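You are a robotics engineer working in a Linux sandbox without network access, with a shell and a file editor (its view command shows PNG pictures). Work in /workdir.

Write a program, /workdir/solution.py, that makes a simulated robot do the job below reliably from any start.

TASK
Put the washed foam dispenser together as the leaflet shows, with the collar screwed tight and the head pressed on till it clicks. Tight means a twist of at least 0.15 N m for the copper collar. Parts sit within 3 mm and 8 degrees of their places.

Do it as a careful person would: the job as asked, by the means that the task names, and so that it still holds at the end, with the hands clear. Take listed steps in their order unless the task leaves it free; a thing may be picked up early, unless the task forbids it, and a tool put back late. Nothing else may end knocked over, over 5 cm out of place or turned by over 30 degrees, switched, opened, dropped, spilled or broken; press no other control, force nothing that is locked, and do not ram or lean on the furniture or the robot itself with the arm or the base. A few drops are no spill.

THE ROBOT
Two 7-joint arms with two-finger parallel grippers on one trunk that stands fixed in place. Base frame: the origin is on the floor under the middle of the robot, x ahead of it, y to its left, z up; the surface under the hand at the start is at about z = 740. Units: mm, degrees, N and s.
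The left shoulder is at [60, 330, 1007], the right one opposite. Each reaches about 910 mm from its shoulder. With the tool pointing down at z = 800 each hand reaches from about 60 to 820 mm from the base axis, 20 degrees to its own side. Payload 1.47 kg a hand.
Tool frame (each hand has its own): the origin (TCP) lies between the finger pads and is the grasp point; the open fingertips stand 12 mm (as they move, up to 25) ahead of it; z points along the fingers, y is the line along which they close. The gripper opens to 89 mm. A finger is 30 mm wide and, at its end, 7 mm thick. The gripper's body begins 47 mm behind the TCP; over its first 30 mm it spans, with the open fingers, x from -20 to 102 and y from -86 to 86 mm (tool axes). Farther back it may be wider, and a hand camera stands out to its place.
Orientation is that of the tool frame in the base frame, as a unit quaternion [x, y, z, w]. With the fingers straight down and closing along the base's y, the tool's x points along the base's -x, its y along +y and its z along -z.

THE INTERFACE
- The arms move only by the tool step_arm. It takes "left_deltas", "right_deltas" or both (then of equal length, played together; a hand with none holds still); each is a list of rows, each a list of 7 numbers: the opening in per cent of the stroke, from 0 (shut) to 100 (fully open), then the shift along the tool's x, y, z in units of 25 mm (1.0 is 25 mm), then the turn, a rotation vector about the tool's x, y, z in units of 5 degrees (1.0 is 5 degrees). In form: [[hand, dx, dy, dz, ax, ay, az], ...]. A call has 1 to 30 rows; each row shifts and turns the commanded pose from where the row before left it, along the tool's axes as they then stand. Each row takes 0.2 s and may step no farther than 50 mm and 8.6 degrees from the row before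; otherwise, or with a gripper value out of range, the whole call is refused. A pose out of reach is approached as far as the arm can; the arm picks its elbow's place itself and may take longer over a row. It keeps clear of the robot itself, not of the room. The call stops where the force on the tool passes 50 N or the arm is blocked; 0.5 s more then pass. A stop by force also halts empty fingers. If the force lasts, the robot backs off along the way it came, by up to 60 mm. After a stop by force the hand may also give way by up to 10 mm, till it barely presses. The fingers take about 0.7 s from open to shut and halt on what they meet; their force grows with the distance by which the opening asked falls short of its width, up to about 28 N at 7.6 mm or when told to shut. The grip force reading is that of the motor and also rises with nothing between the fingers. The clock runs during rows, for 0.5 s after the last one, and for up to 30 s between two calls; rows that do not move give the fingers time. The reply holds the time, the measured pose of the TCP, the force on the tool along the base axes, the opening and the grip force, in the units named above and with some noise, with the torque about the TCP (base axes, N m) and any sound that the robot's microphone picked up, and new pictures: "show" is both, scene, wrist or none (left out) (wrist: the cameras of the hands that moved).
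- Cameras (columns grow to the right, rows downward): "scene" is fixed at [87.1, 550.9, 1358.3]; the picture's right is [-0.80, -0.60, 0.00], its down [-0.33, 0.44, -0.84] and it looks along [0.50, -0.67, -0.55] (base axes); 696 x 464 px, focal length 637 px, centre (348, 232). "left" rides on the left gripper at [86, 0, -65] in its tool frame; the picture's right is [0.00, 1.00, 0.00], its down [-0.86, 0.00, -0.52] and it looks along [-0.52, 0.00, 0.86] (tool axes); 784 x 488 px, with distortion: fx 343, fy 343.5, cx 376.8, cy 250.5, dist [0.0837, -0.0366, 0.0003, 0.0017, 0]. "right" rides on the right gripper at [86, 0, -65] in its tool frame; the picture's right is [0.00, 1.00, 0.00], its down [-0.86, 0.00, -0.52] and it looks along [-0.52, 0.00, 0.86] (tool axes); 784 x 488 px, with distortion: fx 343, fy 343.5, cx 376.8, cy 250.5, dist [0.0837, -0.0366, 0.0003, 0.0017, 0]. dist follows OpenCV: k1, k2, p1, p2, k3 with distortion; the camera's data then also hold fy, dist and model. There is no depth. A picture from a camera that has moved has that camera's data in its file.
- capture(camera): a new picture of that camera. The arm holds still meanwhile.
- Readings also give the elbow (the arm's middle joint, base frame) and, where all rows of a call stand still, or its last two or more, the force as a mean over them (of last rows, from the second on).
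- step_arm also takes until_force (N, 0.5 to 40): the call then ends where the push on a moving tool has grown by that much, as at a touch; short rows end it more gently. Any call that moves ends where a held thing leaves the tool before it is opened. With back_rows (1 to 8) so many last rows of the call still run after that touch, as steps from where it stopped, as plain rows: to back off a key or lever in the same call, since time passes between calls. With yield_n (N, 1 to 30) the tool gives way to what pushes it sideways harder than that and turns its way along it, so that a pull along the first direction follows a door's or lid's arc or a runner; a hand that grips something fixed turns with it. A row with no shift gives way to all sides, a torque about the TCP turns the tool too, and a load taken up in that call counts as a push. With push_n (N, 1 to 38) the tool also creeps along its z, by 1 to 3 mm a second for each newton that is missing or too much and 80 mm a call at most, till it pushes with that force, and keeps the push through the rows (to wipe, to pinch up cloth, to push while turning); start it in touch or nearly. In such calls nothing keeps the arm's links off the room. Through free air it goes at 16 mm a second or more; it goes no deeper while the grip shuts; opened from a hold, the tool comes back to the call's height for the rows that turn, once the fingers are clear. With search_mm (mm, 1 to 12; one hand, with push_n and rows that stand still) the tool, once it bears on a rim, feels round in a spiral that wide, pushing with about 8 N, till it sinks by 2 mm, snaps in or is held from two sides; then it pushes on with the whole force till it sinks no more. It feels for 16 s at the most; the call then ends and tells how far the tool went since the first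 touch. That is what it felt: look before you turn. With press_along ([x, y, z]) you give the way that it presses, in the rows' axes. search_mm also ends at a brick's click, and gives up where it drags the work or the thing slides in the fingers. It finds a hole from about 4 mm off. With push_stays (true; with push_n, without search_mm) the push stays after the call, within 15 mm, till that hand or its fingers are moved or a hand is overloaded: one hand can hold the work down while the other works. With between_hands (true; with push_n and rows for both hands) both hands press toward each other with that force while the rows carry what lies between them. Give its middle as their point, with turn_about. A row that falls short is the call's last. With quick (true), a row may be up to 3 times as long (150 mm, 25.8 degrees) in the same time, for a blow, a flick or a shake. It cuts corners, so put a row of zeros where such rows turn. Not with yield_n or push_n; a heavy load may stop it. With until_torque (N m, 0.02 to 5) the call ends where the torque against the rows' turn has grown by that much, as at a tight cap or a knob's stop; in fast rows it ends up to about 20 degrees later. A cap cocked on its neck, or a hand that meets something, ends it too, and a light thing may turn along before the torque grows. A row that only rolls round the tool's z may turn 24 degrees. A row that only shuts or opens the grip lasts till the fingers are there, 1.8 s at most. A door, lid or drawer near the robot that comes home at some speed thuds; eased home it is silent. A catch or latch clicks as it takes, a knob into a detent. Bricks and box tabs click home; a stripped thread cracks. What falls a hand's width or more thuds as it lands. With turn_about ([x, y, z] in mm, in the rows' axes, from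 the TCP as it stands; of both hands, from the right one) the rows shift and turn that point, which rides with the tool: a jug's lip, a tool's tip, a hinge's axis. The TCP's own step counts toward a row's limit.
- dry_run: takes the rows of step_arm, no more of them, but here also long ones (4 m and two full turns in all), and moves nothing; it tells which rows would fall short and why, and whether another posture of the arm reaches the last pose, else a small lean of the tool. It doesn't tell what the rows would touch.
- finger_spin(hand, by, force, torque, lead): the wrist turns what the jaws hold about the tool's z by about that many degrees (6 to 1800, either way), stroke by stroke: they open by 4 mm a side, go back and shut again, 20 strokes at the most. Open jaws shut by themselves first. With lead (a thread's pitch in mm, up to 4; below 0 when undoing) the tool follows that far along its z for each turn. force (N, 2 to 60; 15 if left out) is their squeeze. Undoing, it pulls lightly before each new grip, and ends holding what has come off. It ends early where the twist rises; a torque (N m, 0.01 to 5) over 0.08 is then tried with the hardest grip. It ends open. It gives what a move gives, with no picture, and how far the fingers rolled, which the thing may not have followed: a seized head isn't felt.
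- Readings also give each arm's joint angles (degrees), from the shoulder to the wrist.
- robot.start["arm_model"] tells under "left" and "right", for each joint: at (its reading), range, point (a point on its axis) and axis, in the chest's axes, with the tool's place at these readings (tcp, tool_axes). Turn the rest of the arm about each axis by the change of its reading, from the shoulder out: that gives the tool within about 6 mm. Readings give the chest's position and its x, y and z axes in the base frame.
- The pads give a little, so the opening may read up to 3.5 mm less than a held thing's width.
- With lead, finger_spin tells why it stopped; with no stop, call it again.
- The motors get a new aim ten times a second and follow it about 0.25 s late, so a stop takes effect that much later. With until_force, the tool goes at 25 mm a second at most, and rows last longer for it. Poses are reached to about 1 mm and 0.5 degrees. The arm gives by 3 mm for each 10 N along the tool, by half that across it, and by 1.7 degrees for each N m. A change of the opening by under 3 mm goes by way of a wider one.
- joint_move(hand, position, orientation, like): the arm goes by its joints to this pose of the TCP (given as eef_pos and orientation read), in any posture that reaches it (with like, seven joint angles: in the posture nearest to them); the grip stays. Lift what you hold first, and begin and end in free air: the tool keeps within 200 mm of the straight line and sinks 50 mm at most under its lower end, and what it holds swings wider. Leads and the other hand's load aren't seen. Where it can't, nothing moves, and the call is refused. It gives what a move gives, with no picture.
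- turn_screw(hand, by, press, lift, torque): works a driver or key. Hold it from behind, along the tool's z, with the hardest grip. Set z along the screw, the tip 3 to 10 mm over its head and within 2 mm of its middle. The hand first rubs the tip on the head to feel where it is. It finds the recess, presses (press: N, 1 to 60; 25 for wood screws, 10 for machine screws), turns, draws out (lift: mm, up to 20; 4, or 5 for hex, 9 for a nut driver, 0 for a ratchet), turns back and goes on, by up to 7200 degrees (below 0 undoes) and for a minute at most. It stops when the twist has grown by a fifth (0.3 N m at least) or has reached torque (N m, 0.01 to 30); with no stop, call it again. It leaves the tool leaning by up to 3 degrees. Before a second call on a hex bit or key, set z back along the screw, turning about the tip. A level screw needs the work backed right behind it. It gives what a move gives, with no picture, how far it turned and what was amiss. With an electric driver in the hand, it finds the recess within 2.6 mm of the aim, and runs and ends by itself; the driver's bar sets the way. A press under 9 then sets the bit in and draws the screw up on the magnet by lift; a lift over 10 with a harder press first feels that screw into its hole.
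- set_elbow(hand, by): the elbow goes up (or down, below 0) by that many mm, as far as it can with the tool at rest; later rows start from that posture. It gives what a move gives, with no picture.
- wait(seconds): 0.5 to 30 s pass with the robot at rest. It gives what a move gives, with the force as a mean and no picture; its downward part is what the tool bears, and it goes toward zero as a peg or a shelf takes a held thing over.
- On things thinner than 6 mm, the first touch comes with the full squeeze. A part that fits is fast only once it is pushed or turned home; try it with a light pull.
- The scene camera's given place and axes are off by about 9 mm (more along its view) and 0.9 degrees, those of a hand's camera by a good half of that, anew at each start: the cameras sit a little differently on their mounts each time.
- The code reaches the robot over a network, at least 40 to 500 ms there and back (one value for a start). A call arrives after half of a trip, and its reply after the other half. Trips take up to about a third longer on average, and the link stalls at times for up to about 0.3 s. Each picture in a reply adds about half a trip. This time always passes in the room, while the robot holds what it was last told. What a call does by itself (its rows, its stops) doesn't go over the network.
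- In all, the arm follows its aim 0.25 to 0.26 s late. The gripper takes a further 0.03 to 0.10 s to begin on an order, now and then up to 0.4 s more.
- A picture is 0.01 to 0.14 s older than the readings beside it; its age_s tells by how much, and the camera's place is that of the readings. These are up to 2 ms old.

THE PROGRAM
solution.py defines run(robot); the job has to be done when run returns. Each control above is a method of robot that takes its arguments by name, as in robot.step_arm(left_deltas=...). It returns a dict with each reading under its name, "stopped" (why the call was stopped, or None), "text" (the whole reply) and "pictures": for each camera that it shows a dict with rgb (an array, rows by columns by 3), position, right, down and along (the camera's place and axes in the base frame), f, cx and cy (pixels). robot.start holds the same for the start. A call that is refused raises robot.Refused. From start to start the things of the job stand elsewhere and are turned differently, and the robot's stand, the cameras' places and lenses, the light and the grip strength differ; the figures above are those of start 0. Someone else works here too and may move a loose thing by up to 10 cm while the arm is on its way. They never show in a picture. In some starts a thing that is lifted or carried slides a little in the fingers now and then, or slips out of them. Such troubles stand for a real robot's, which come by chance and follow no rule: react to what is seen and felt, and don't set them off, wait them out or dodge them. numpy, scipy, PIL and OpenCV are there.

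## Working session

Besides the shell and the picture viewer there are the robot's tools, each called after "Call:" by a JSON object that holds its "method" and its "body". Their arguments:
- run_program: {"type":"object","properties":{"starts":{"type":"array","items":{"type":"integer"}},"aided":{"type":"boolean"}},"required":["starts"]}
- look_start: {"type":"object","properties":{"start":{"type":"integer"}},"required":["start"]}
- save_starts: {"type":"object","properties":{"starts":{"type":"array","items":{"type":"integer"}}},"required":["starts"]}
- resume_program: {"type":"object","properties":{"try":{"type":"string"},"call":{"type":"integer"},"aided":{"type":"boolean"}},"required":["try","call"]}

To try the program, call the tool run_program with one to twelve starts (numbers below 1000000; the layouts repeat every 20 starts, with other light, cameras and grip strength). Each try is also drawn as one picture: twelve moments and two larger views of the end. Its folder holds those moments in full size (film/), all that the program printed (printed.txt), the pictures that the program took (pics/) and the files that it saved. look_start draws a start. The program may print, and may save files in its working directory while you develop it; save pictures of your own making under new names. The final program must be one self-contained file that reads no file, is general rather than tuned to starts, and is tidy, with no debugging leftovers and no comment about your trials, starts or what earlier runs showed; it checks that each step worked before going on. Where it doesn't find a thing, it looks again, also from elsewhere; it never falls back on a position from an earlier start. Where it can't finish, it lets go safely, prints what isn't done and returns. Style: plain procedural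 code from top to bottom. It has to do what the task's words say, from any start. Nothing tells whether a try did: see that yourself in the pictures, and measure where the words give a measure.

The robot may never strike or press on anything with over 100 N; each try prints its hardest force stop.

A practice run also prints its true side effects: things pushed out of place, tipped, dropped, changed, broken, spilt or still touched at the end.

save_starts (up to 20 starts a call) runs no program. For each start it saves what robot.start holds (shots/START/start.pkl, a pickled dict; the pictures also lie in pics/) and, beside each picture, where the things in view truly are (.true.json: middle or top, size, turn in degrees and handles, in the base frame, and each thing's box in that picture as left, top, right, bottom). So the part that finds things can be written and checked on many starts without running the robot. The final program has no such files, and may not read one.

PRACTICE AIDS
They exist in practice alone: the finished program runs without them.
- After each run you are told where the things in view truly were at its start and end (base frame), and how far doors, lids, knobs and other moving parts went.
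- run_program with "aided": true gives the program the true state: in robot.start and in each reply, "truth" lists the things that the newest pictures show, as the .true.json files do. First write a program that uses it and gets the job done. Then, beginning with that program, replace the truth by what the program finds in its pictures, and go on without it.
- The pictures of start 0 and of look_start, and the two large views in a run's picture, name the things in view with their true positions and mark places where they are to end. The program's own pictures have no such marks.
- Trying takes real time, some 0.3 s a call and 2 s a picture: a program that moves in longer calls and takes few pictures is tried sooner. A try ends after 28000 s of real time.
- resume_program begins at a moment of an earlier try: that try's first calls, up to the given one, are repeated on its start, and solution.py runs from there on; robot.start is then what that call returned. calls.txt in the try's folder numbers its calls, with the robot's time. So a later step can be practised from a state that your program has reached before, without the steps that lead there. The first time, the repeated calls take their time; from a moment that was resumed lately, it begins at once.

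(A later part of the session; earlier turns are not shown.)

```bash
cd /workdir && wc -l src/*.py && cat dev/build.sh && cat src/a_head.py src/b_data.py src/c_camera.py
```

```text
   85 src/a_head.py
  103 src/b_data.py
  137 src/c_camera.py
  148 src/d_fit.py
  141 src/e_find.py
  216 src/f_arm.py
  114 src/g_move.py
  418 src/h_job.py
  160 src/i_run.py
 1522 total
#!/bin/sh
# build.sh [final]
cd /workdir; cat src/*.py > solution.py; [ "$1" = final ] || cat dev/debug.py >> solution.py
python3 -c "exec(open('/workdir/solution.py').read())" && wc -l solution.py
"""Puts the foam dispenser together: barrel, rod, spring, piston, screen, collar, head.

Lengths are in mm and angles in degrees. A pose is a 4 x 4 matrix in the base frame. A thing's own
frame has its origin in the middle of its foot and its z along its axis, upward once assembled.
"""
import contextlib
import functools
import itertools

import cv2
import numpy as np
from scipy import ndimage
from scipy.optimize import least_squares
from scipy.sparse.csgraph import shortest_path
from scipy.spatial.distance import cdist
from scipy.spatial.transform import Rotation

# ------------------------------------------------------------------ geometry

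X, Y, Z = np.eye(3)


def unit(v):
    return v / np.maximum(np.linalg.norm(v, axis=-1, keepdims=True), 1e-9)


def dot(a, b):
    return np.sum(a * b, axis=-1)


def length(v):
    return np.linalg.norm(v, axis=-1)


def wrap(angle):
    return (angle + 180) % 360 - 180


def bearing(v):
    return np.degrees(np.arctan2(v[1], v[0]))


def between(a, b):
    return np.degrees(np.arccos(np.clip(dot(unit(a), unit(b)), -1, 1)))


def shift(v):
    pose = np.eye(4)
    pose[:3, 3] = v
    return pose


def turn(v):
    """The rotation about v by its length."""
    pose = np.eye(4)
    pose[:3, :3] = cv2.Rodrigues(np.radians(np.asarray(v, float)))[0]
    return pose


def swing(a, b):
    """The smallest rotation that takes direction a to direction b."""
    return turn(unit(np.cross(a, b)) * between(a, b))


def about(point, rotation):
    return shift(point) @ rotation @ shift(-np.asarray(point))


def inverse(pose):
    return np.linalg.inv(pose)


def apply(pose, points):
    return np.asarray(points, float) @ pose[:3, :3].T + pose[:3, 3]


def ring(radius, height, count=48):
    angle = np.linspace(0, 2 * np.pi, count, endpoint=False)
    return np.stack([radius * np.cos(angle), radius * np.sin(angle), np.full(count, float(height))], 1)


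def grid(*values):
    return np.stack(np.meshgrid(*values, indexing="ij"), -1).reshape(-1, len(values)).astype(float)


# ------------------------------------------------------------------ the things and the robot


def lathe(*outline):
    """The corners of a convex turned piece, from (radius, height) pairs."""
    return np.concatenate([ring(radius, height) for radius, height in outline])


def tube(radius, low, high):
    return lathe((radius, low), (radius, high))


# Each thing is a list of convex pieces.
PIECES = {
    "leaflet": [grid((-1, 1), (-210, 210), (0, 300))],
    "mat": [grid((-80, 80), (-130, 130), (0, 5))],
    "stands": [grid((-44, -26), (96, 114), (5, 15)), grid((-39, -31), (54, 62), (5, 20)), grid((-43, -27), (4, 20), (5, 13)),
               grid((37, 53), (56, 62), (5, 26)), grid((26, 64), (-38, -12), (5, 8))],
    "bottle": [lathe((28.5, 0), (30, 3), (30, 94), (27.8, 99), (24.3, 103), (19, 106)),
               lathe((19.7, 106), (19.8, 123), (18.6, 125))],
    "barrel": [tube(3.2, 0, 52), lathe((3.2, 52), (9, 55.3), (9, 81)), lathe((9, 81), (15.8, 86), (15.8, 110)),
               tube(19.5, 110, 118)],
    "rod": [tube(5.8, 0, 10), lathe((3.8, 10), (3.8, 63), (3, 64.8), (1, 66))],
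    "piston": [tube(13, 0, 10), tube(8, 10, 47)],
    "screen": [tube(5.3, 0, 22)],
    "collar": [lathe((23.4, 0), (23.4, 22), (22.9, 23.5), (21.6, 25)), tube(10.6, 25, 33)],
    "head": [tube(10.9, 0, 22.3), lathe((15, 22.3), (15, 32.7), (13.6, 34)), grid((12, 37.3), (-4.8, 4.8), (25, 32))],
    "spring": [tube(6.1, 0, 36)],
}
# Circles that show on end faces: radius, height and the way that the face looks.
RIMS = {
    "leaflet": [], "mat": [], "rod": [], "spring": [],
    "bottle": [(17.3, 124.7, 1)],
    "barrel": [(19.5, 118, 1), (13.7, 118, 1), (19.5, 110, -1)],
    "piston": [(8, 47, 1), (6, 47, 1), (13, 10, 1), (13, 0, -1)],
    "screen": [(4.3, 22, 1)],
    "collar": [(10.6, 33, 1), (8.5, 33, 1), (20, 0, -1)],
    "head": [],
}

# The ways a thing can come to rest: the tilt of its axis and its turn about that axis.
RESTS = {
    "mat": [(0, 0)], "bottle": [(0, 0)], "barrel": [(87, 0)], "rod": [(0, 0), (92, 0)],
    "piston": [(0, 0), (98, 0), (180, 0)], "screen": [(0, 0), (90, 0)],
    "collar": [(0, 0), (90, 0), (145, 0), (180, 0)], "head": [(0, 0), (79, 75), (79, -75), (180, 0)],
    "spring": [(0, 0), (90, 0)],
}
# Where a part can be gripped: the height that the pads reach to, its width there, and whether the
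# fingers come from its top (180) or from its foot (0).
GRIPS = {
    "barrel": [(107, 38.4, 180)], "rod": [(53, 8, 180)], "spring": [(23, 12.4, 180)],
    "piston": [(29, 16, 180), (14, 26, 0)], "screen": [(13.5, 10.5, 180), (10, 10.5, 0)],
    "collar": [(9, 47.3, 180), (17, 47.3, 0)], "head": [(20, 30.5, 180), (-10, 21.8, 180), (16, 21.8, 0)],
}
# Heights over the bottle's foot: of a part's foot once it is seated, and of what it has to pass over
# on its way there. The third figure is how far it may be left to slide home by itself.
SEATS = {
    "barrel": (15, 125, 18), "rod": (72, 133, 25), "spring": (82, 138, 40), "piston": (118, 138, 2),
    "screen": (150.5, 165, 7), "collar": (120, 173, 1), "head": (160.5, 173, 1),
}
TABLE = 740

HANDS = ("left", "right")
SIDE = {"left": 1, "right": -1}
OTHER = {"left": "right", "right": "left"}
WIDE = 88.7

READ = {}  # the newest readings
AIM = {}  # each hand's commanded pose
JAWS = {}  # each hand's commanded opening
HELD = {}  # what a hand holds, and that thing's pose in the tool frame
MOUNT = {}  # how each camera sits, against its given place
LAST_VIEW = {}  # each camera's newest picture
WHERE = {}  # the poses of the things that are not in a hand


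def tool(hand):
    pose = shift(READ[hand + "_eef_pos"])
    pose[:3, :3] = Rotation.from_quat(READ[hand + "_orientation"]).as_matrix()
    return pose


def opening(hand):
    return READ[hand + "_gripper_width"]


def fingertip(width):
    """How far the fingertips stand ahead of the TCP; they swing on 55 mm links."""
    return np.sqrt(55 ** 2 - (width / 2 - 9) ** 2) - 30


def hand_boxes(width):
    """The hand as boxes (low corner, high corner) in the tool frame; the first two are the fingertips."""
    gap, tip = width / 2, fingertip(width)
    finger = [[(-15, gap, tip - 19), (15, gap + 6.5, tip)], [(-15, gap, tip - 58), (15, gap + 12, tip - 19)],
              [(-19, gap + 3, tip - 70), (19, gap + 28, tip - 36)], [(-20, gap + 3, -85), (20, 66 + gap * 0.45, tip - 58)]]
    pairs = [np.sort(np.array(box) * (1, side, 1), axis=0) for box in finger for side in (1, -1)]
    body = [[(-20, -33, -77), (36, 33, -47)], [(-35, -62, -150), (38, 62, -70)],
            [(-56, -19, -122), (-35, 19, -77)], [(-48, -45, -250), (48, 45, -145)],
            [(62, -24, -77), (103, 24, -47)], [(62, -24, -118), (128, 24, -77)], [(30, -12, -175), (100, 12, -90)]]
    return np.array(pairs + body, float)


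# ------------------------------------------------------------------ cameras


def make_view(hand, picture):
    """A hand camera's picture, with its pose and the hands' poses at that moment."""
    given = shift(picture["position"])
    given[:3, :3] = Rotation.from_matrix(np.array([picture[k] for k in ("right", "down", "along")]).T).as_matrix()
    lens = np.array([[picture["f"], 0, picture["cx"]], [0, picture.get("fy", picture["f"]), picture["cy"]], [0, 0, 1]])
    return {"hand": hand, "given": given, "lens": lens, "dist": np.array(picture.get("dist", np.zeros(5)), float),
            "rgb": np.ascontiguousarray(picture["rgb"], np.uint8), "maps": {},
            "hands": {h: (tool(h), opening(h)) for h in HANDS},
            "held": {name: AIM[h] @ within for h, (name, within) in HELD.items()}}


def camera(view):
    return view["given"] @ MOUNT[view["hand"]]


def project(view, points):
    """Pixel coordinates of points; those far outside the field of view land outside the picture."""
    pose = camera(view)
    local = (np.asarray(points, float) - pose[:3, 3]) @ pose[:3, :3]
    depth = np.maximum(local[..., 2], 1.0)
    x, y = np.clip(local[..., 0] / depth, -1.25, 1.25), np.clip(local[..., 1] / depth, -0.9, 0.9)
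    k1, k2, p1, p2, k3 = view["dist"]
    r2 = x * x + y * y
    gain = 1 + r2 * (k1 + r2 * (k2 + r2 * k3))
    u = x * gain + 2 * p1 * x * y + p2 * (r2 + 2 * x * x)
    v = y * gain + 2 * p2 * x * y + p1 * (r2 + 2 * y * y)
    lens = view["lens"]
    return np.stack([u * lens[0, 0] + lens[0, 2], v * lens[1, 1] + lens[1, 2]], -1)


def in_picture(view, pixels, border=4):
    rows, columns = view["rgb"].shape[:2]
    return np.all((pixels > border) & (pixels < [columns - 1 - border, rows - 1 - border]), axis=-1)


def sample(image, pixels):
    """The image's interpolated values at an array of pixel coordinates."""
    flat = pixels.reshape(-1, 2).astype(np.float32)
    padded = np.resize(flat, (len(flat) // 512 + 1, 512, 2))
    values = cv2.remap(image, padded, None, cv2.INTER_LINEAR, borderMode=cv2.BORDER_REPLICATE)
    return values.reshape(-1, *image.shape[2:])[:len(flat)].reshape(pixels.shape[:-1] + image.shape[2:])


def tones(view):
    """Per pixel: lightness against the table around it, redness, yellowness and fine contrast."""
    if "tones" not in view["maps"]:
        level = np.log(cv2.GaussianBlur(view["rgb"].astype(np.float32), None, 0.7) + 8)
        light, colour = level.mean(2), -np.diff(level, axis=2)
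        wood = np.all(colour > (0.12, 0.2), axis=2)
        if wood.mean() > 0.05:
            colour += np.float32((0.33, 0.4)) - np.median(colour[wood], axis=0)
        fine = np.minimum(abs(light - cv2.medianBlur(light, 5)), 0.15)
        fine = cv2.GaussianBlur(fine, None, 2)
        ground = np.float32((colour[..., 1] > 0.25) | (colour[..., 0] < 0)) + 0.02
        around = cv2.blur(light * ground, (121, 121)) / cv2.blur(ground, (121, 121))
        view["maps"]["tones"] = np.dstack([light - around, colour, fine])
    return view["maps"]["tones"]


def likeness(view, name):
    """Per pixel, from 0 to 1: how much it looks like this thing's stuff."""
    if name not in view["maps"]:
        light, red, yellow, fine = np.moveaxis(tones(view), 2, 0)
        margins = {
            "table": (np.maximum(yellow - 0.2, -red),),
            "leaflet": (red - 0.02, 0.22 - red, 0.22 - yellow),
            "mat": (-red, red + 0.2, yellow + 0.02, 0.22 - yellow),
            "bottle": (red - 0.12, 0.275 - red, yellow - 0.15, yellow - red + 0.02),
            "barrel": (red - 0.02, 0.18 - red, 0.18 - yellow, light / 5),
            "rod": (-0.08 - red, -0.08 - yellow),
            "piston": (yellow - red - 0.35, red - 0.1),
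            "screen": (yellow - red - 0.35, 0.05 - red),
            "collar": (red - 0.6 * yellow - 0.18, red - 0.25),
            "head": (red - 0.01, 0.22 - red, 0.17 - yellow, (-0.1 - light) / 5),
            "spring": (red - 0.01, 0.27 - red, 0.27 - yellow, fine - 0.042),
        }[name]
        view["maps"][name] = np.clip(0.5 + np.min(margins, axis=0) / 0.04, 0, 1)
    return view["maps"][name]


def keypoints(view):
    """Directions (in the camera's frame) and descriptors of the picture's distinct spots."""
    if "spots" not in view:
        grey = np.log(cv2.cvtColor(view["rgb"], cv2.COLOR_RGB2GRAY) + np.float32(25))
        even = np.clip(128 + 120 * (grey - cv2.GaussianBlur(grey, None, 30)), 0, 255).astype(np.uint8)
        spots, marks = cv2.SIFT_create(1500, contrastThreshold=0.025, enable_precise_upscale=True).detectAndCompute(even, None)
        pixels = np.array([spot.pt for spot in spots]).reshape(-1, 1, 2)
        flat = cv2.undistortPointsIter(pixels, view["lens"], view["dist"], None, None, (3, 20, 1e-6))[:, 0]
        view["spots"] = unit(np.c_[flat, np.ones(len(flat))]), np.sqrt(marks / marks.sum(1, keepdims=True))
    return view["spots"]


def crossings(pairs):
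    """Where matched rays meet, by how many pixels they miss, and the angle between them."""
    found = []
    for first, second, rays_a, rays_b in pairs:
        pose_a, pose_b = camera(first), camera(second)
        a, b, base = rays_a @ pose_a[:3, :3].T, rays_b @ pose_b[:3, :3].T, pose_b[:3, 3] - pose_a[:3, 3]
        normal = np.cross(a, b)
        sine2 = dot(normal, normal) + 1e-12
        far_a, far_b = dot(np.cross(base, b), normal) / sine2, dot(np.cross(base, a), normal) / sine2
        miss = unit(normal) @ base / np.hypot(far_a, far_b) * first["lens"][0, 0]
        angle = between(a, b) * (np.minimum(far_a, far_b) > 120)
        found.append(np.c_[pose_a[:3, 3] + a * far_a[:, None], miss, angle])
    found = np.concatenate(found)
    return found[:, :3], found[:, 3], found[:, 4]


def calibrate(views):
    """Finds how both cameras sit on their mounts; returns the points of the room seen on the way."""
    pairs = []
    for first, second in itertools.combinations(views, 2):
        (rays_a, marks_a), (rays_b, marks_b) = keypoints(first), keypoints(second)
        matches = [(m.queryIdx, m.trainIdx) for m, n in cv2.BFMatcher().knnMatch(marks_a, marks_b, k=2)
                   if m.distance < 0.8 * n.distance]
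        if matches and length(first["given"][:3, 3] - second["given"][:3, 3]) > 30:
            i, j = np.array(matches).T
            points, miss, angle = crossings([(first, second, rays_a[i], rays_b[j])])
            keep = (abs(miss) < 15) & (angle > 5) & (points[:, 2] > -100)
            pairs.append((first, second, rays_a[i[keep]], rays_b[j[keep]]))

    def misses(errors):
        for hand, error in zip(HANDS, errors.reshape(2, 6)):
            MOUNT[hand] = shift(error[:3] * 3) @ turn(error[3:] * 0.4)
        return np.r_[crossings(pairs)[1], 0.2 * errors]

    errors = np.zeros(12)
    for loss, scale in (("soft_l1", 0.5), ("cauchy", 0.3)):
        errors = least_squares(misses, errors, loss=loss, f_scale=scale, xtol=1e-3, max_nfev=25).x
    misses(errors)
    points, miss, angle = crossings(pairs)
    return points[(abs(miss) < 0.6) & (angle > 10)]
```

```bash
cd /workdir && cat src/d_fit.py src/e_find.py
```

```text
# ------------------------------------------------------------------ fitting a thing's shape to pictures

STEP = 0.5  # pixels between the samples across an edge
STEPS = np.arange(-30, 30.1, STEP)


@functools.cache
def bounds(name):
    return np.array([(piece.min(0), piece.max(0)) for piece in PIECES[name]])


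def middle(name):
    return Z * bounds(name)[:, 1, 2].max() / 2


@functools.cache
def skin(name):
    """Points a few mm apart all over a thing."""
    spacing = {"leaflet": 10, "mat": 4, "bottle": 5}.get(name, 3)
    points = []
    for piece, (low, high) in zip(PIECES[name], bounds(name)):
        steps = [np.linspace(a, b, int((b - a) / spacing) + 2) for a, b in zip(low, high)]
        if len(piece) == 8:
            points.append(grid(*steps))
        else:
            radii = np.interp(steps[2], piece[:, 2], length(piece[:, :2]))
            points += [ring(radius, height, int(6.3 * radius / spacing) + 4) for radius, height in zip(radii, steps[2])]
    return np.concatenate(points)


def behind(eye, points, pose, boxes):
    """Which points are hidden from the eye by any of these boxes."""
    back = inverse(pose)
    start = apply(back, eye)
    rays = apply(back, points) - start + 1e-9
    hits = (boxes - start) / rays[:, None, None]
    enter, leave = hits.min(2).max(2), hits.max(2).min(2)
    return np.any((enter < leave) & (enter > 0.02) & (enter < 1), axis=1)


def covered(eye, points, name, pose):
    """Which points a thing hides from the eye; its round pieces count as eight-sided."""
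    hidden = np.zeros(len(points), bool)
    for piece, box in zip(PIECES[name], bounds(name)):
        turns = (0,) if len(piece) == 8 else (0, 45)
        hidden |= np.all([behind(eye, points, pose @ turn(Z * angle), box[None]) for angle in turns], axis=0)
    return hidden


def others(name):
    """The things that can hide this one."""
    return [other for other in PIECES if other not in (name, "mat", "stands", "spring")]


def visible(view, points, hiders):
    """Which points this picture shows, given the hands and these things."""
    eye = camera(view)[:3, 3]
    shown = in_picture(view, project(view, points))
    for pose, width in view["hands"].values():
        shown &= ~behind(eye, points, pose, hand_boxes(width) + [[-1.2], [1.2]])
    for other, pose in {**view["held"], **WHERE}.items():
        if other in hiders:
            shown &= ~covered(eye, points, other, pose)
    return shown


def outline(name, pose, view):
    """Points along a thing's edges in this picture, and their outward normals there."""
    eye = apply(inverse(pose), camera(view)[:3, 3])
    rims = [ring(radius, height) for radius, height, way in RIMS[name] if (eye[2] - height) * way > 0.3 * length(eye)]
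    points, normals, hulls = [], [], []
    for piece in PIECES[name] + rims:
        pixels = project(view, apply(pose, piece))
        order = cv2.convexHull(pixels.astype(np.float32), returnPoints=False)[:, 0]
        order = np.r_[order, order[0]]
        sides = np.diff(pixels[order], axis=0)
        outward = unit(sides[:, ::-1] * (1, -1))
        run = np.r_[0, np.cumsum(length(sides))]
        stops = np.arange(0.5, run[-1], max(2.0, run[-1] / 150))
        points.append(np.stack([np.interp(stops, run, piece[order, k]) for k in range(3)], 1))
        normals.append(outward[np.searchsorted(run, stops) - 1])
        hulls.append((outward, dot(outward, pixels[order[:-1]])))
    points, normals = np.concatenate(points), np.concatenate(normals)
    placed = apply(pose, points)
    pixels, keep = project(view, placed), visible(view, placed, others(name))
    for (low, high), (outward, offset) in zip(bounds(name), hulls):
        nearer = np.where(eye[2] > points[:, 2], high[2] > points[:, 2] + 0.5, low[2] < points[:, 2] - 0.5)
        keep &= ~(nearer & np.all(pixels @ outward.T - offset < -0.7, axis=1))
    return placed[keep], normals[keep]


def edge_profiles(view, name, pixels, normals):
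    """How much of this thing's edge there is at each of the STEPS along each normal, from 0 to 1."""
    if "soft" not in view["maps"]:
        view["maps"]["soft"] = cv2.GaussianBlur(view["rgb"].astype(np.float32), None, 0.6)
    line = pixels[:, None] + normals[:, None] * STEPS[:, None]
    along = normals[:, None, ::-1] * (1, -1)
    colour = sum(sample(view["maps"]["soft"], line + side * along) for side in (-1.2, 0, 1.2)) / 3
    change = np.gradient(colour, STEP, axis=1)
    level = ndimage.uniform_filter1d(colour, 13, axis=1) + 20
    change /= level
    strength = length(2.5 * change - 1.5 * change.mean(2, keepdims=True))
    edge = strength ** 2 / (ndimage.maximum_filter1d(strength, 9, axis=1) ** 2 + 0.05 ** 2)
    ending = -7.5 * ndimage.gaussian_filter1d(sample(likeness(view, name), line), 3, axis=1, order=1)
    return 0.7 * edge + 0.3 * ending


def fit_together(poses, views, spread, frame, floor=0):
    """The common move that lays some things' edges on those of the pictures, and how well each bit then lies.

    spread says how far off they may be along and about the frame's axes. Edges under floor are left out.
    """
    random, moved, move = np.random.default_rng(1), np.zeros(6), np.eye(4)
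    for scale in (1, 0.4, 0.15):
        axes, centre, tables, levers = frame[:3, :3], (move @ frame)[:3, 3], [], []
        for view, (name, pose) in itertools.product(views, poses.items()):
            points, normals = outline(name, move @ pose, view)
            points, normals = points[points[:, 2] > floor], normals[points[:, 2] > floor]
            if len(points) > 5:
                nudged = [points + axis * 0.1 for axis in axes.T]
                nudged += [points + np.cross(axis, points - centre) * np.radians(0.1) for axis in axes.T]
                levers.append(dot(project(view, nudged) - project(view, points), normals) * 10)
                tables.append(edge_profiles(view, name, project(view, points), normals))
        if not tables:
            return move, np.zeros(1)
        table, lever = np.concatenate(tables), np.concatenate(levers, 1) * np.c_[list(spread)] / STEP
        mean, scatter, doubt = np.zeros(6), np.eye(6) * scale, 0.002 + 1 / len(table)
        for _ in range(8):
            tries = mean + random.standard_normal((300, 6)) @ scatter
            slide = tries @ lever
            blurred = ndimage.gaussian_filter1d(table, np.clip(0.2 * slide.std(0).mean(), 0.5, 4), axis=1)
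            column = np.clip(np.rint(slide).astype(int) + len(STEPS) // 2, 0, len(STEPS) - 1)
            scores = blurred[np.arange(len(table)), column]
            best = np.argsort(doubt * dot(tries + moved, tries + moved) - scores.mean(1))[:24]
            mean, scatter = tries[best].mean(0), np.linalg.cholesky(np.cov(tries[best].T) * 1.3 + 1e-8 * np.eye(6)).T
        step, moved = mean * spread, moved + mean
        move = shift(axes @ step[:3]) @ about(centre, turn(axes @ step[3:])) @ move
    return move, scores[best[0]]


def fit(name, pose, views, spread, axes=None):
    """Fits one thing, with the spread along its own axes or those of another frame."""
    frame = (pose if axes is None else axes).copy()
    frame[:3, 3] = apply(pose, middle(name))
    move, edges = fit_together({name: pose}, views, spread, frame)
    return move @ pose, edges


# ------------------------------------------------------------------ finding things on the table


def core(name):
    """Points well inside a thing."""
    spots = grid((0.3, 0.7), (0.3, 0.7), (0.12, 0.5, 0.88))
    return np.concatenate([low + spots * (high - low) for low, high in bounds(name)])


def lowest(name, pose):
    return apply(pose, np.concatenate(PIECES[name]))[:, 2].min()


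def resting(name, tilt, roll, yaw):
    """The pose of a thing that rests on the table with its middle over the origin."""
    pose = turn(Z * yaw) @ turn(Y * tilt) @ turn(Z * roll) @ shift(-middle(name))
    return shift(Z * (TABLE - lowest(name, pose))) @ pose


def open_table(view):
    """Per pixel: whether it shows the table's level, with neither a hand nor the leaflet in the way."""
    if "open" not in view["maps"]:
        rows, columns = view["rgb"].shape[:2]
        pixels = grid(np.arange(4, rows, 8), np.arange(4, columns, 8))[:, None, ::-1].copy()
        flat = cv2.undistortPoints(pixels, view["lens"], view["dist"])[:, 0]
        eye, rays = camera(view)[:3, 3], np.c_[flat, np.ones(len(flat))] @ camera(view)[:3, :3].T
        points = eye + rays * (TABLE - eye[2]) / np.minimum(rays[:, 2:], -0.01)
        shown = visible(view, points, ["leaflet"]).reshape(len(range(4, rows, 8)), -1).astype(np.float32)
        view["maps"]["open"] = cv2.resize(cv2.erode(shown, None), (columns, rows))
    return view["maps"]["open"]


def agreement(name, points, views):
    """How much the pictures that show each point look like this thing there."""
    total, count = 0, 0.3
    for view in views:
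        pixels = project(view, points)
        shown = sample(open_table(view), pixels) * in_picture(view, pixels)
        total, count = total + shown * sample(likeness(view, name), pixels), count + shown
    return total / np.maximum(count, min(2.3, len(views)))


def likely_spots(name, views, area):
    """The places in an area (low and high corner) where the thing's colour stands out most."""
    size = {"mat": 70, "bottle": 20, "collar": 14, "barrel": 12, "head": 9, "piston": 7}.get(name, 3.5)
    cell = max(3, size / 4)
    xs, ys = (np.arange(low, high, cell) for low, high in zip(*area))
    strength = np.zeros((len(xs), len(ys)))
    for height in {round(apply(resting(name, *rest, 0), middle(name))[2] / 6) * 6 + 2 for rest in RESTS[name]}:
        level = agreement(name, grid(xs, ys, [height]), views).reshape(strength.shape)
        near, around = (ndimage.gaussian_filter(level, size / cell * k) for k in (0.6, 2))
        strength = np.maximum(strength, near - around)
    table = agreement("table", grid(xs, ys, [TABLE]), views).reshape(strength.shape)
    strength *= np.clip(4 * ndimage.gaussian_filter(table, 40 / cell) - 1.4, 0, 1)
    peaks = np.argwhere((strength == ndimage.maximum_filter(strength, 9)) & (strength > max(0.06, 0.4 * strength.max())))
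    return [np.array([xs[i], ys[j], 0]) for i, j in sorted(peaks, key=lambda peak: -strength[tuple(peak)])]


def guesses(name, spot, views):
    """For each way of resting, the poses near a spot that the thing's colour fills best."""
    for tilt, roll in RESTS[name]:
        turns = name in ("mat", "head") or tilt % 180 > 0
        reach = {"mat": 84, "barrel": 42, "bottle": 9, "head": 9}.get(name, 15 if turns else 6)
        steps = np.linspace(-reach, reach, 15 if reach > 15 else 7)
        offsets = spot + grid(steps, steps, [0] if name in ("mat", "bottle") else [0, 5])
        options = []
        for yaw in range(0, 360, 10 if turns else 360):
            pose = resting(name, tilt, roll, yaw)
            points = core(name) * ((2.3, 2.3, 1) if name == "mat" else 1)
            filled = agreement(name, apply(pose, points) + offsets[:, None], views).mean(1)
            options.append((filled.max(), shift(offsets[filled >= 0.98 * filled.max()].mean(0)) @ pose))
        filled, pose = max(options, key=lambda option: option[0])
        yield filled, pose
        if 80 < tilt < 100 and name in ("rod", "piston", "collar"):
            yield filled, about(apply(pose, middle(name)), turn(Z * 180)) @ pose


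def mesh_up(pose, views):
    """The screen's pose, turned so that its z points out of the grey mesh end."""
    vote = 0
    for view, way in itertools.product(views, (1, -1)):
        end = apply(pose, [middle("screen") * (1 + way)])
        facing = way * dot(unit(camera(view)[:3, 3] - end[0]), pose[:3, 2])
        if facing > 0.25 and visible(view, end, others("screen"))[0]:
            vote += way * facing * (0.5 - sample(likeness(view, "screen"), project(view, end))[0])
    return pose if vote >= 0 else pose @ about(middle("screen"), turn(X * 180))


def colour_match(name, pose, views):
    """How well the thing's colour fills this pose in the pictures, from 0 to 1."""
    points = apply(pose, np.r_[core(name), ring(1.5, 2 * middle(name)[2] - 2.5, 4)])
    looks = [sample(likeness(view, name), project(view, points))[visible(view, points, others(name))] for view in views]
    return np.concatenate([np.zeros(1)] + looks).mean() ** 0.5


def refine(name, pose, views, slack=1.0):
    """Fits a thing in all its freedoms; returns its pose, how sure the match is (0 to 1) and its weight."""
    spread = {"mat": (12, 12, 0, 0, 0, 6), "bottle": (5, 5, 2, 0, 0, 0), "head": (3, 3, 3, 6, 6, 10),
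              "barrel": (3, 3, 5, 5, 5, 0)}.get(name, (3, 3, 3, 7, 7, 0))
    pose, edges = fit(name, pose, views, np.array(spread) * slack)
    edges = edges * colour_match(name, pose, views)
    return pose, edges.mean(), np.sum(edges - 0.15)


def taken(spot, name):
    """Whether another thing is known to be at this spot of the table."""
    return any(length(apply(WHERE[other], skin(other))[:, :2] - spot[:2]).min() < 5
               for other in set(others(name)) & set(WHERE) - {"leaflet"})


def find(name, views, area=((140, -520), (800, 560))):
    """Looks for a thing in these pictures; returns its pose and how sure the match is."""
    spots = [spot for spot in likely_spots(name, views, area) if name != "spring" or not taken(spot, name)]
    options = sorted((option for spot in spots[:4] for option in guesses(name, spot, views)), key=lambda o: -o[0])
    matches = [refine(name, pose, views) for filled, pose in options[:7] if filled > 0.7 * options[0][0]]
    matches = [match for match in matches if -5 < lowest(name, match[0]) - TABLE < 13]
    if not matches:
        return None, 0
    pose, sure, _ = refine(name, max(matches, key=lambda match: match[2])[0], views, 0.6)
    return (mesh_up(pose, views) if name == "screen" else pose), sure


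def find_leaflet(points, views):
    """Lays the leaflet's sloping face through the points that were seen above the table."""
    points = points[(points[:, 2] > TABLE + 15) & (points[:, 2] < TABLE + 280) & (points[:, 0] > 300)]
    if len(points) < 30:
        return
    corners = points[np.random.default_rng(1).integers(len(points), size=(300, 3))]
    normals = unit(np.cross(corners[:, 1] - corners[:, 0], corners[:, 2] - corners[:, 0]))
    close = (abs(dot(points - corners[:, :1], normals[:, None])) < 3) & (length(normals) > 0.5)[:, None]
    points = points[close[np.argmax(close.sum(1))]]
    normal = np.linalg.svd(points - points.mean(0), full_matrices=False)[2][2]
    level = unit(np.cross(Z, normal))
    pose = shift(points.mean(0))
    pose[:3, :3] = np.array([normal, level, np.cross(normal, level)]).T
    low, high = np.percentile(apply(inverse(pose), points)[:, 1], (0.5, 99.5))
    foot = (TABLE - pose[2, 3]) / pose[2, 2]
    matches = [fit("leaflet", pose @ shift([0, side, foot]), views, (1, 12, 3, 0, 0, 0)) for side in (low + 193, high - 193)]
    WHERE["leaflet"] = max(matches, key=lambda match: match[1].sum())[0]
```

```bash
cd /workdir && cat src/f_arm.py src/g_move.py
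```

```text
# ------------------------------------------------------------------ the arms' reach and room

UPPER, UPPER_SET, FORE, FORE_SET, WRIST_SET, WRIST_TO_TOOL = 293, 52.5, 342.5, 77.5, 76, 247
# The joints' ranges; the wrist is only ever bent one way, which keeps it over the tool.
LIMITS = np.array([[-175, -116, -175, -3, -175, 8, -175], [175, 118, 175, 181, 175, 178, 175]])


def shoulder(hand):
    return np.array([60, 330 * SIDE[hand], 1007.0])


def mirror(hand):
    return np.array([-SIDE[hand], 1] * 3 + [-SIDE[hand]])


def joints_now(hand):
    return np.array(READ[hand + "_joint angles"], float)


def pointing(place, yaw, pitch=0):
    """A tool pose with the camera's side toward yaw; the fingers point down, or lean that way by pitch."""
    return shift(place) @ turn(Z * yaw) @ turn(-Y * pitch) @ turn(X * 180)


def parked(hand):
    return pointing((240, 520 * SIDE[hand], 1060), 60 * SIDE[hand])


def skeleton(hand, joints):
    """The tool's pose at these joint angles, and the arm as balls (middle and radius)."""
    q = joints * mirror(hand)
    elbow = shift(shoulder(hand)) @ turn(Z * q[0]) @ turn(Y * q[1]) @ turn(Z * q[2]) @ shift([UPPER_SET, 0, UPPER])
    wrist = elbow @ turn(Y * q[3]) @ shift([-FORE_SET, 0, FORE])
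    flange = wrist @ turn(Z * q[4]) @ turn(Y * q[5]) @ shift([-WRIST_SET, 0, 0])
    middles = np.r_[np.linspace(shoulder(hand), elbow[:3, 3], 4), apply(wrist, grid([0], [0], range(-300, 1, 60))),
                    apply(flange, [[0, 0, 0]])]
    return flange @ shift(Z * WRIST_TO_TOOL) @ turn(Z * (q[6] + 180)), np.c_[middles, [60] * 9 + [72, 55]]


def posture(hand, pose, near=None):
    """The most comfortable joint angles for a tool pose, and their cost (infinite out of reach)."""
    roll = np.tile(np.radians(np.arange(-174.0, 175)), 2)
    branch = np.repeat([1, -1], len(roll) // 2)
    out = np.outer(np.cos(roll), pose[:3, 0]) - np.outer(np.sin(roll), pose[:3, 1])
    hinge = np.cross(out, pose[:3, 2])
    span = pose[:3, 3] - WRIST_TO_TOOL * pose[:3, 2] - WRIST_SET * out - shoulder(hand)
    far, ahead = length(span), unit(span)
    up = unit(Z - ahead * ahead[:, 2:])
    across = np.cross(up, ahead)
    a, b = np.hypot(UPPER, UPPER_SET), np.hypot(FORE, FORE_SET)
    with np.errstate(invalid="ignore", divide="ignore"):
        rise = np.arccos((a * a + far * far - b * b) / (2 * a * far)) + np.arctan2(UPPER_SET, UPPER)
        dip = np.arccos((b * b + far * far - a * a) / (2 * b * far)) + np.arctan2(FORE_SET, FORE)
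        c, s = dot(hinge, up), dot(hinge, across)
        swivel = np.arctan2(s, c) + branch * np.arccos(dot(hinge, ahead) / np.tan(dip) / np.hypot(c, s))
    bend = up * np.c_[np.cos(swivel)] + across * np.c_[np.sin(swivel)]
    upper = ahead * np.c_[np.cos(rise)] + bend * np.c_[np.sin(rise)]
    fore = ahead * np.c_[np.cos(dip)] - bend * np.c_[np.sin(dip)]
    knee, pivot = np.cross(bend, ahead), unit(np.cross(Z, upper))
    pivot *= np.c_[np.sign(dot(pivot, knee))]

    def angle(u, v, axis):
        return np.arctan2(dot(np.cross(u, v), axis), dot(u, v))

    q = mirror(hand) * np.degrees(np.c_[angle(Y, pivot, Z), angle(Z, upper, pivot), angle(pivot, knee, upper), rise + dip,
                                        angle(knee, hinge, fore), angle(fore, pose[:3, 2], hinge), roll])
    room = np.minimum(q - LIMITS[0], LIMITS[1] - q).min(1)
    cost = ((wrap(np.degrees(swivel)) / 25) ** 2 + short(room, 30, 10) + short(-far, -610, 15)
            + (q[:, 4] / 120) ** 2 + (q[:, 2] / 60) ** 2)
    cost[~np.isfinite(cost) | (room < 5) | (far > 640)] = np.inf
    best = np.argmin(cost if near is None else cost + np.nansum(((q - near) / 30) ** 2, axis=1))
    return q[best], cost[best]


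def short(value, wanted, scale):
    """A cost for falling short of a wanted value."""
    return (np.maximum(0, wanted - value) / scale) ** 2


def balls(points, radius=0):
    return np.c_[points, np.full(len(points), radius)]


def things(*left_out):
    """The things in the room as small balls."""
    return balls(np.concatenate([np.zeros((1, 3))] + [apply(pose, skin(name)) for name, pose in WHERE.items()
                                                      if name not in left_out]))


def arm_at(hand, pose, width, joints):
    """An arm with its column, hand and load as balls."""
    points = [grid(*(np.linspace(a, b, int((b - a) / 14) + 2) for a, b in box.T)) for box in hand_boxes(width)]
    if hand in HELD:
        points.append(apply(HELD[hand][1], skin(HELD[hand][0])))
    column = balls(shoulder(hand) - grid([0], [0], (0, 90, 180)), 125)
    return np.r_[balls(apply(pose, np.concatenate(points))), skeleton(hand, joints)[1], column]


def arm_now(hand):
    return arm_at(hand, tool(hand), opening(hand), joints_now(hand))


def arm_parked(hand):
    return arm_at(hand, parked(hand), WIDE, posture(hand, parked(hand))[0])


def hand_gaps(pose, width, obstacles):
    """The room that the fingers' ends have, and the room of the rest of the hand."""
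    boxes, local = hand_boxes(width), apply(inverse(pose), obstacles[:, :3])
    close = np.all(abs(local - (39, 0, -112)) < obstacles[:, 3:] + (130, 125, 180), axis=1)
    centres, halves = boxes.mean(1), np.ptp(boxes, axis=1) / 2
    outside = abs(local[close, None] - centres) - halves
    gaps = (length(np.maximum(outside, 0)) + np.minimum(outside.max(2), 0) - obstacles[close, 3:]).min(0, initial=40)
    gaps = np.minimum(gaps, apply(pose, centres)[:, 2] - halves @ abs(pose[2, :3]) - TABLE)
    return gaps[:4].min(), gaps[4:].min()


def ball_gap(own, obstacles):
    close = obstacles[np.all((obstacles > own.min(0) - 190) & (obstacles < own.max(0) + 190), axis=1)]
    gaps = (cdist(own[:, :3], close[:, :3]) - close[:, 3]).min(1, initial=200)
    return (np.minimum(gaps, own[:, 2] - TABLE) - own[:, 3]).min()


def crowding(hand, pose, width, joints, obstacles):
    """A cost for coming close to obstacles; infinite where something would touch."""
    ends, rest = hand_gaps(pose, width, obstacles)
    arm = ball_gap(skeleton(hand, joints)[1], obstacles)
    if ends < 0.5 or rest < 3 or arm < 5:
        return np.inf
    return short(ends, 5, 3) + short(rest, 22, 9) + short(arm, 50, 20)


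def easiest(hand, options, width, obstacles, retreat=None):
    """Of several (cost, tool pose) options the one with the least cost in all: (cost, pose, joints).

    The hand must also be free to shift from there by retreat.
    """
    rated = [(cost + effort, pose, joints) for cost, pose in options for joints, effort in [posture(hand, pose)]]
    best = (np.inf, None, None)
    for cost, pose, joints in sorted(rated, key=lambda option: option[0]):
        if cost >= best[0]:
            break
        cost += crowding(hand, pose, width, joints, obstacles)
        if retreat is not None and cost < best[0]:
            above = shift(retreat) @ pose
            raised, effort = posture(hand, above, joints)
            smooth = effort < np.inf and abs(raised - joints).max() < 45
            cost += (effort + crowding(hand, above, width, raised, obstacles)) / 3 if smooth else np.inf
        if cost < best[0]:
            best = (cost, pose, joints)
    return best


def room_at(hand, joints, obstacles):
    """The least room that the arm, its hand and its load have in a posture."""
    pose, arm = skeleton(hand, joints)
    if hand in HELD:
        arm = np.r_[arm, balls(apply(pose @ HELD[hand][1], skin(HELD[hand][0])[::9]))]
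    return min(*hand_gaps(pose, opening(hand), obstacles), ball_gap(arm, obstacles))


def path_clear(hand, start, end, obstacles, enough, caution):
    """Whether there is enough room between two postures, and caution mm more for each degree away from both."""
    for joints in np.linspace(start, end, int(abs(end - start).max() / 4) + 4)[1:-1]:
        extra = caution * min(abs(joints - start).max(), abs(joints - end).max(), 45)
        if room_at(hand, joints, obstacles + (0, 0, 0, extra)) < enough:
            return False
    return True


def legs(hand, start, end):
    """The stops (pose and joints) that cut a move into legs in which the tool doesn't swing wide."""
    line = np.linspace(start[0][:3, 3], end[0][:3, 3])
    places = np.array([skeleton(hand, joints)[0][:3, 3] for joints in np.linspace(start[1], end[1], 12)])
    if cdist(places, line).min(1).max() < 150 and places[:, 2].min() > line[:, 2].min() - 30:
        return [end]
    halfway = (start[1] + end[1]) / 2
    stop = (skeleton(hand, halfway)[0], halfway)
    return legs(hand, start, stop) + legs(hand, stop, end)


def route(hand, goal, joints, barred):
    """Stops (pose and joints) on a clear way to a goal; barred holds pairs of places not to move between."""
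    obstacles = np.r_[things(), arm_now(OTHER[hand])]
    stops = [(tool(hand), joints_now(hand)), (goal, joints), (parked(hand), posture(hand, parked(hand))[0])]
    for pose, near in stops[:2]:
        home, away = (unit(v[:3, 3] * (1, 1, 0)) for v in (parked(hand) - pose, pose - tool(OTHER[hand])))
        for step in (Z * 70, Z * 150 + home * 40, -90 * pose[:3, 2], home * 130 + Z * 40, away * 110 + Z * 40,
                     away * 200 + Z * 110, home * 250 + Z * 110, Z * 90 - X * 120):
            moved, cost = posture(hand, shift(step) @ pose, near)
            if cost < np.inf:
                stops.append((shift(step) @ pose, moved))
    places, postures = np.array([pose[:3, 3] for pose, _ in stops]), np.array([angles for _, angles in stops])
    own_room = min(room_at(hand, end, obstacles) for end in postures[:2])
    for wanted, caution in ((22, 1), (15, 0.5), (8, 0.2), (3, 0)):
        enough = min(wanted, own_room - 1)
        times, cleared = 1 + cdist(postures, postures, "chebyshev") / 80 + cdist(places, places) / 200, set()
        for a, b in barred:
            times[np.ix_(length(places - a) < 15, length(places - b) < 15)] = 0
        while True:
            before = shortest_path(times, return_predecessors=True, indices=0)[1]
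            way = [1]
            while way[0] > 0:
                way.insert(0, before[way[0]])
            if way[0] < 0:
                break
            for a, b in set(zip(way, way[1:])) - cleared:
                if not path_clear(hand, postures[a], postures[b], obstacles, enough, caution):
                    times[a, b] = 0
                    break
                cleared.add((a, b))
            else:
                return [stops[stop] for stop in way]
    raise RuntimeError(f"the {hand} arm has no clear way")


# ------------------------------------------------------------------ moving and looking


def row(hand, step=np.eye(4)):
    spin = Rotation.from_matrix(step[:3, :3]).as_rotvec(degrees=True)
    return [float(value) for value in (np.clip(100 * JAWS[hand] / WIDE, 0, 100), *step[:3, 3] / 25, *spin / 5)]


def reached(hand, pose):
    off = tool(hand) - pose
    return length(off[:3, 3]) < 5 and abs(off[:3, :3]).max() < 0.05


def play(robot, hand, rows, goal, **options):
    """Runs rows that are to end at goal; tells whether they did."""
    READ.update(robot.step_arm(**{hand + "_deltas": rows}, **options))
    arrived = not READ["stopped"] and reached(hand, goal)
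    AIM[hand] = goal if arrived else tool(hand)
    return arrived


def glide(robot, hand, goal, stride=25, **options):
    """Moves the tool in a straight line and lets it settle; tells whether it got there."""
    start = AIM[hand]
    way = (goal - start)[:3, 3]
    spin = Rotation.from_matrix(start[:3, :3].T @ goal[:3, :3]).as_rotvec(degrees=True)
    count = min(28, int(max(length(way) / stride, length(spin) / 7)) + 1)
    poses = [shift(way * share) @ start @ turn(spin * share) for share in np.linspace(0, 1, count + 1)]
    rows = [row(hand, inverse(a) @ b) for a, b in zip(poses, poses[1:])]
    if play(robot, hand, rows + [row(hand)] * 2, goal, **options):
        return True
    if "on the row's line" in READ["text"]:
        share = np.clip(dot((tool(hand) - start)[:3, 3], way) / max(dot(way, way), 1e-6), 0, 1)
        AIM[hand] = shift(way * share) @ start @ turn(spin * share)
    return False


def lift(robot, hand, by, **options):
    return glide(robot, hand, shift(Z * by) @ AIM[hand], **options)


def set_jaws(robot, hand, width):
    if width != JAWS[hand]:
        JAWS[hand] = width
        play(robot, hand, [row(hand)] * 2, AIM[hand])


def swing_to(robot, hand, pose, joints):
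    """Moves an arm by its joints; tells whether it got there."""
    with contextlib.suppress(robot.Refused):
        READ.update(robot.joint_move(hand=hand, position=pose[:3, 3].tolist(), like=joints.tolist(),
                                     orientation=Rotation.from_matrix(pose[:3, :3]).as_quat().tolist()))
    AIM[hand] = pose if reached(hand, pose) else tool(hand)
    return reached(hand, pose)


def travel(robot, hand, goal, near=None):
    """Takes a hand through free air to a pose, in the posture nearest to the given one."""
    joints, cost = posture(hand, goal, near)
    if cost == np.inf:
        raise RuntimeError(f"a place is out of the {hand} arm's reach")
    barred = []
    while not np.allclose(goal, AIM[hand], atol=0.01):
        if len(barred) > 3:
            raise RuntimeError(f"the {hand} arm was held up")
        for start, end in itertools.pairwise(route(hand, goal, joints, barred)):
            if not all(swing_to(robot, hand, *stop) for stop in legs(hand, start, end)):
                barred.append((start[0][:3, 3], end[0][:3, 3]))
                break


def look(robot, hand):
    LAST_VIEW[hand] = make_view(hand, robot.capture(camera=hand)["pictures"][hand])
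    return LAST_VIEW[hand]


def look_at(robot, hand, points, name, seen=(), elevation=35, distance=200, keep_off=()):
    """Takes a picture of some points of a thing, from a side that the pictures seen so far don't cover."""
    centre, old = points.mean(0), LAST_VIEW[hand]
    lens = inverse(old["hands"][hand][0]) @ old["given"]
    options = []
    for side, up, far, roll in itertools.product(range(0, 360, 20), (-12, 0, 15), (0, 50, 120), (0, 90, 180, 270)):
        eye = shift(centre) @ turn(Z * side) @ turn(Y * (90 - elevation - up)) @ shift(Z * (distance + far))
        pose = eye @ turn(X * 180) @ turn(Z * roll) @ inverse(lens)
        if pose[2, 2] < -0.3:
            trial = dict(old, given=pose @ lens, held={},
                         hands={OTHER[hand]: (tool(OTHER[hand]), opening(OTHER[hand]))})
            apart = min([abs(wrap(side - bearing(view["given"][:3, 3] - centre))) for view in seen], default=90)
            cost = 12 * (1 - visible(trial, points, others(name)).mean()) + short(min(apart, 190 - apart), 70, 22)
            if "leaflet" in WHERE:
                backdrop = points + 6 * (points - eye[:3, 3])
                cost += 1.5 * covered(eye[:3, 3], backdrop, "leaflet", WHERE["leaflet"]).mean()
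            options.append((cost + far / 50 + abs(up) / 25 + length((pose - tool(hand))[:3, 3]) / 400, pose))
    cost, pose, joints = easiest(hand, options, WIDE, np.vstack([things(), arm_now(OTHER[hand]), *keep_off]) + (0, 0, 0, 12))
    if pose is None:
        raise RuntimeError(f"the {hand} camera can't get a view of the {name}")
    travel(robot, hand, pose, joints)
    set_jaws(robot, hand, WIDE)
    return look(robot, hand)


def survey(robot, aside=0):
    """Pictures of the whole table by the free hands, each from four places."""
    views = []
    for hand in HANDS:
        if hand not in HELD:
            travel(robot, OTHER[hand], parked(OTHER[hand]))
            for x, y, yaw, pitch in ((450, 30, -80, 10), (470, 150, 0, 20), (450, 230, 80, 5), (350, 250, 135, -5)):
                travel(robot, hand, pointing((x - abs(aside) / 2, (y + aside) * SIDE[hand], 1040), yaw * SIDE[hand], pitch))
                set_jaws(robot, hand, WIDE)
                views.append(look(robot, hand))
    return views
```

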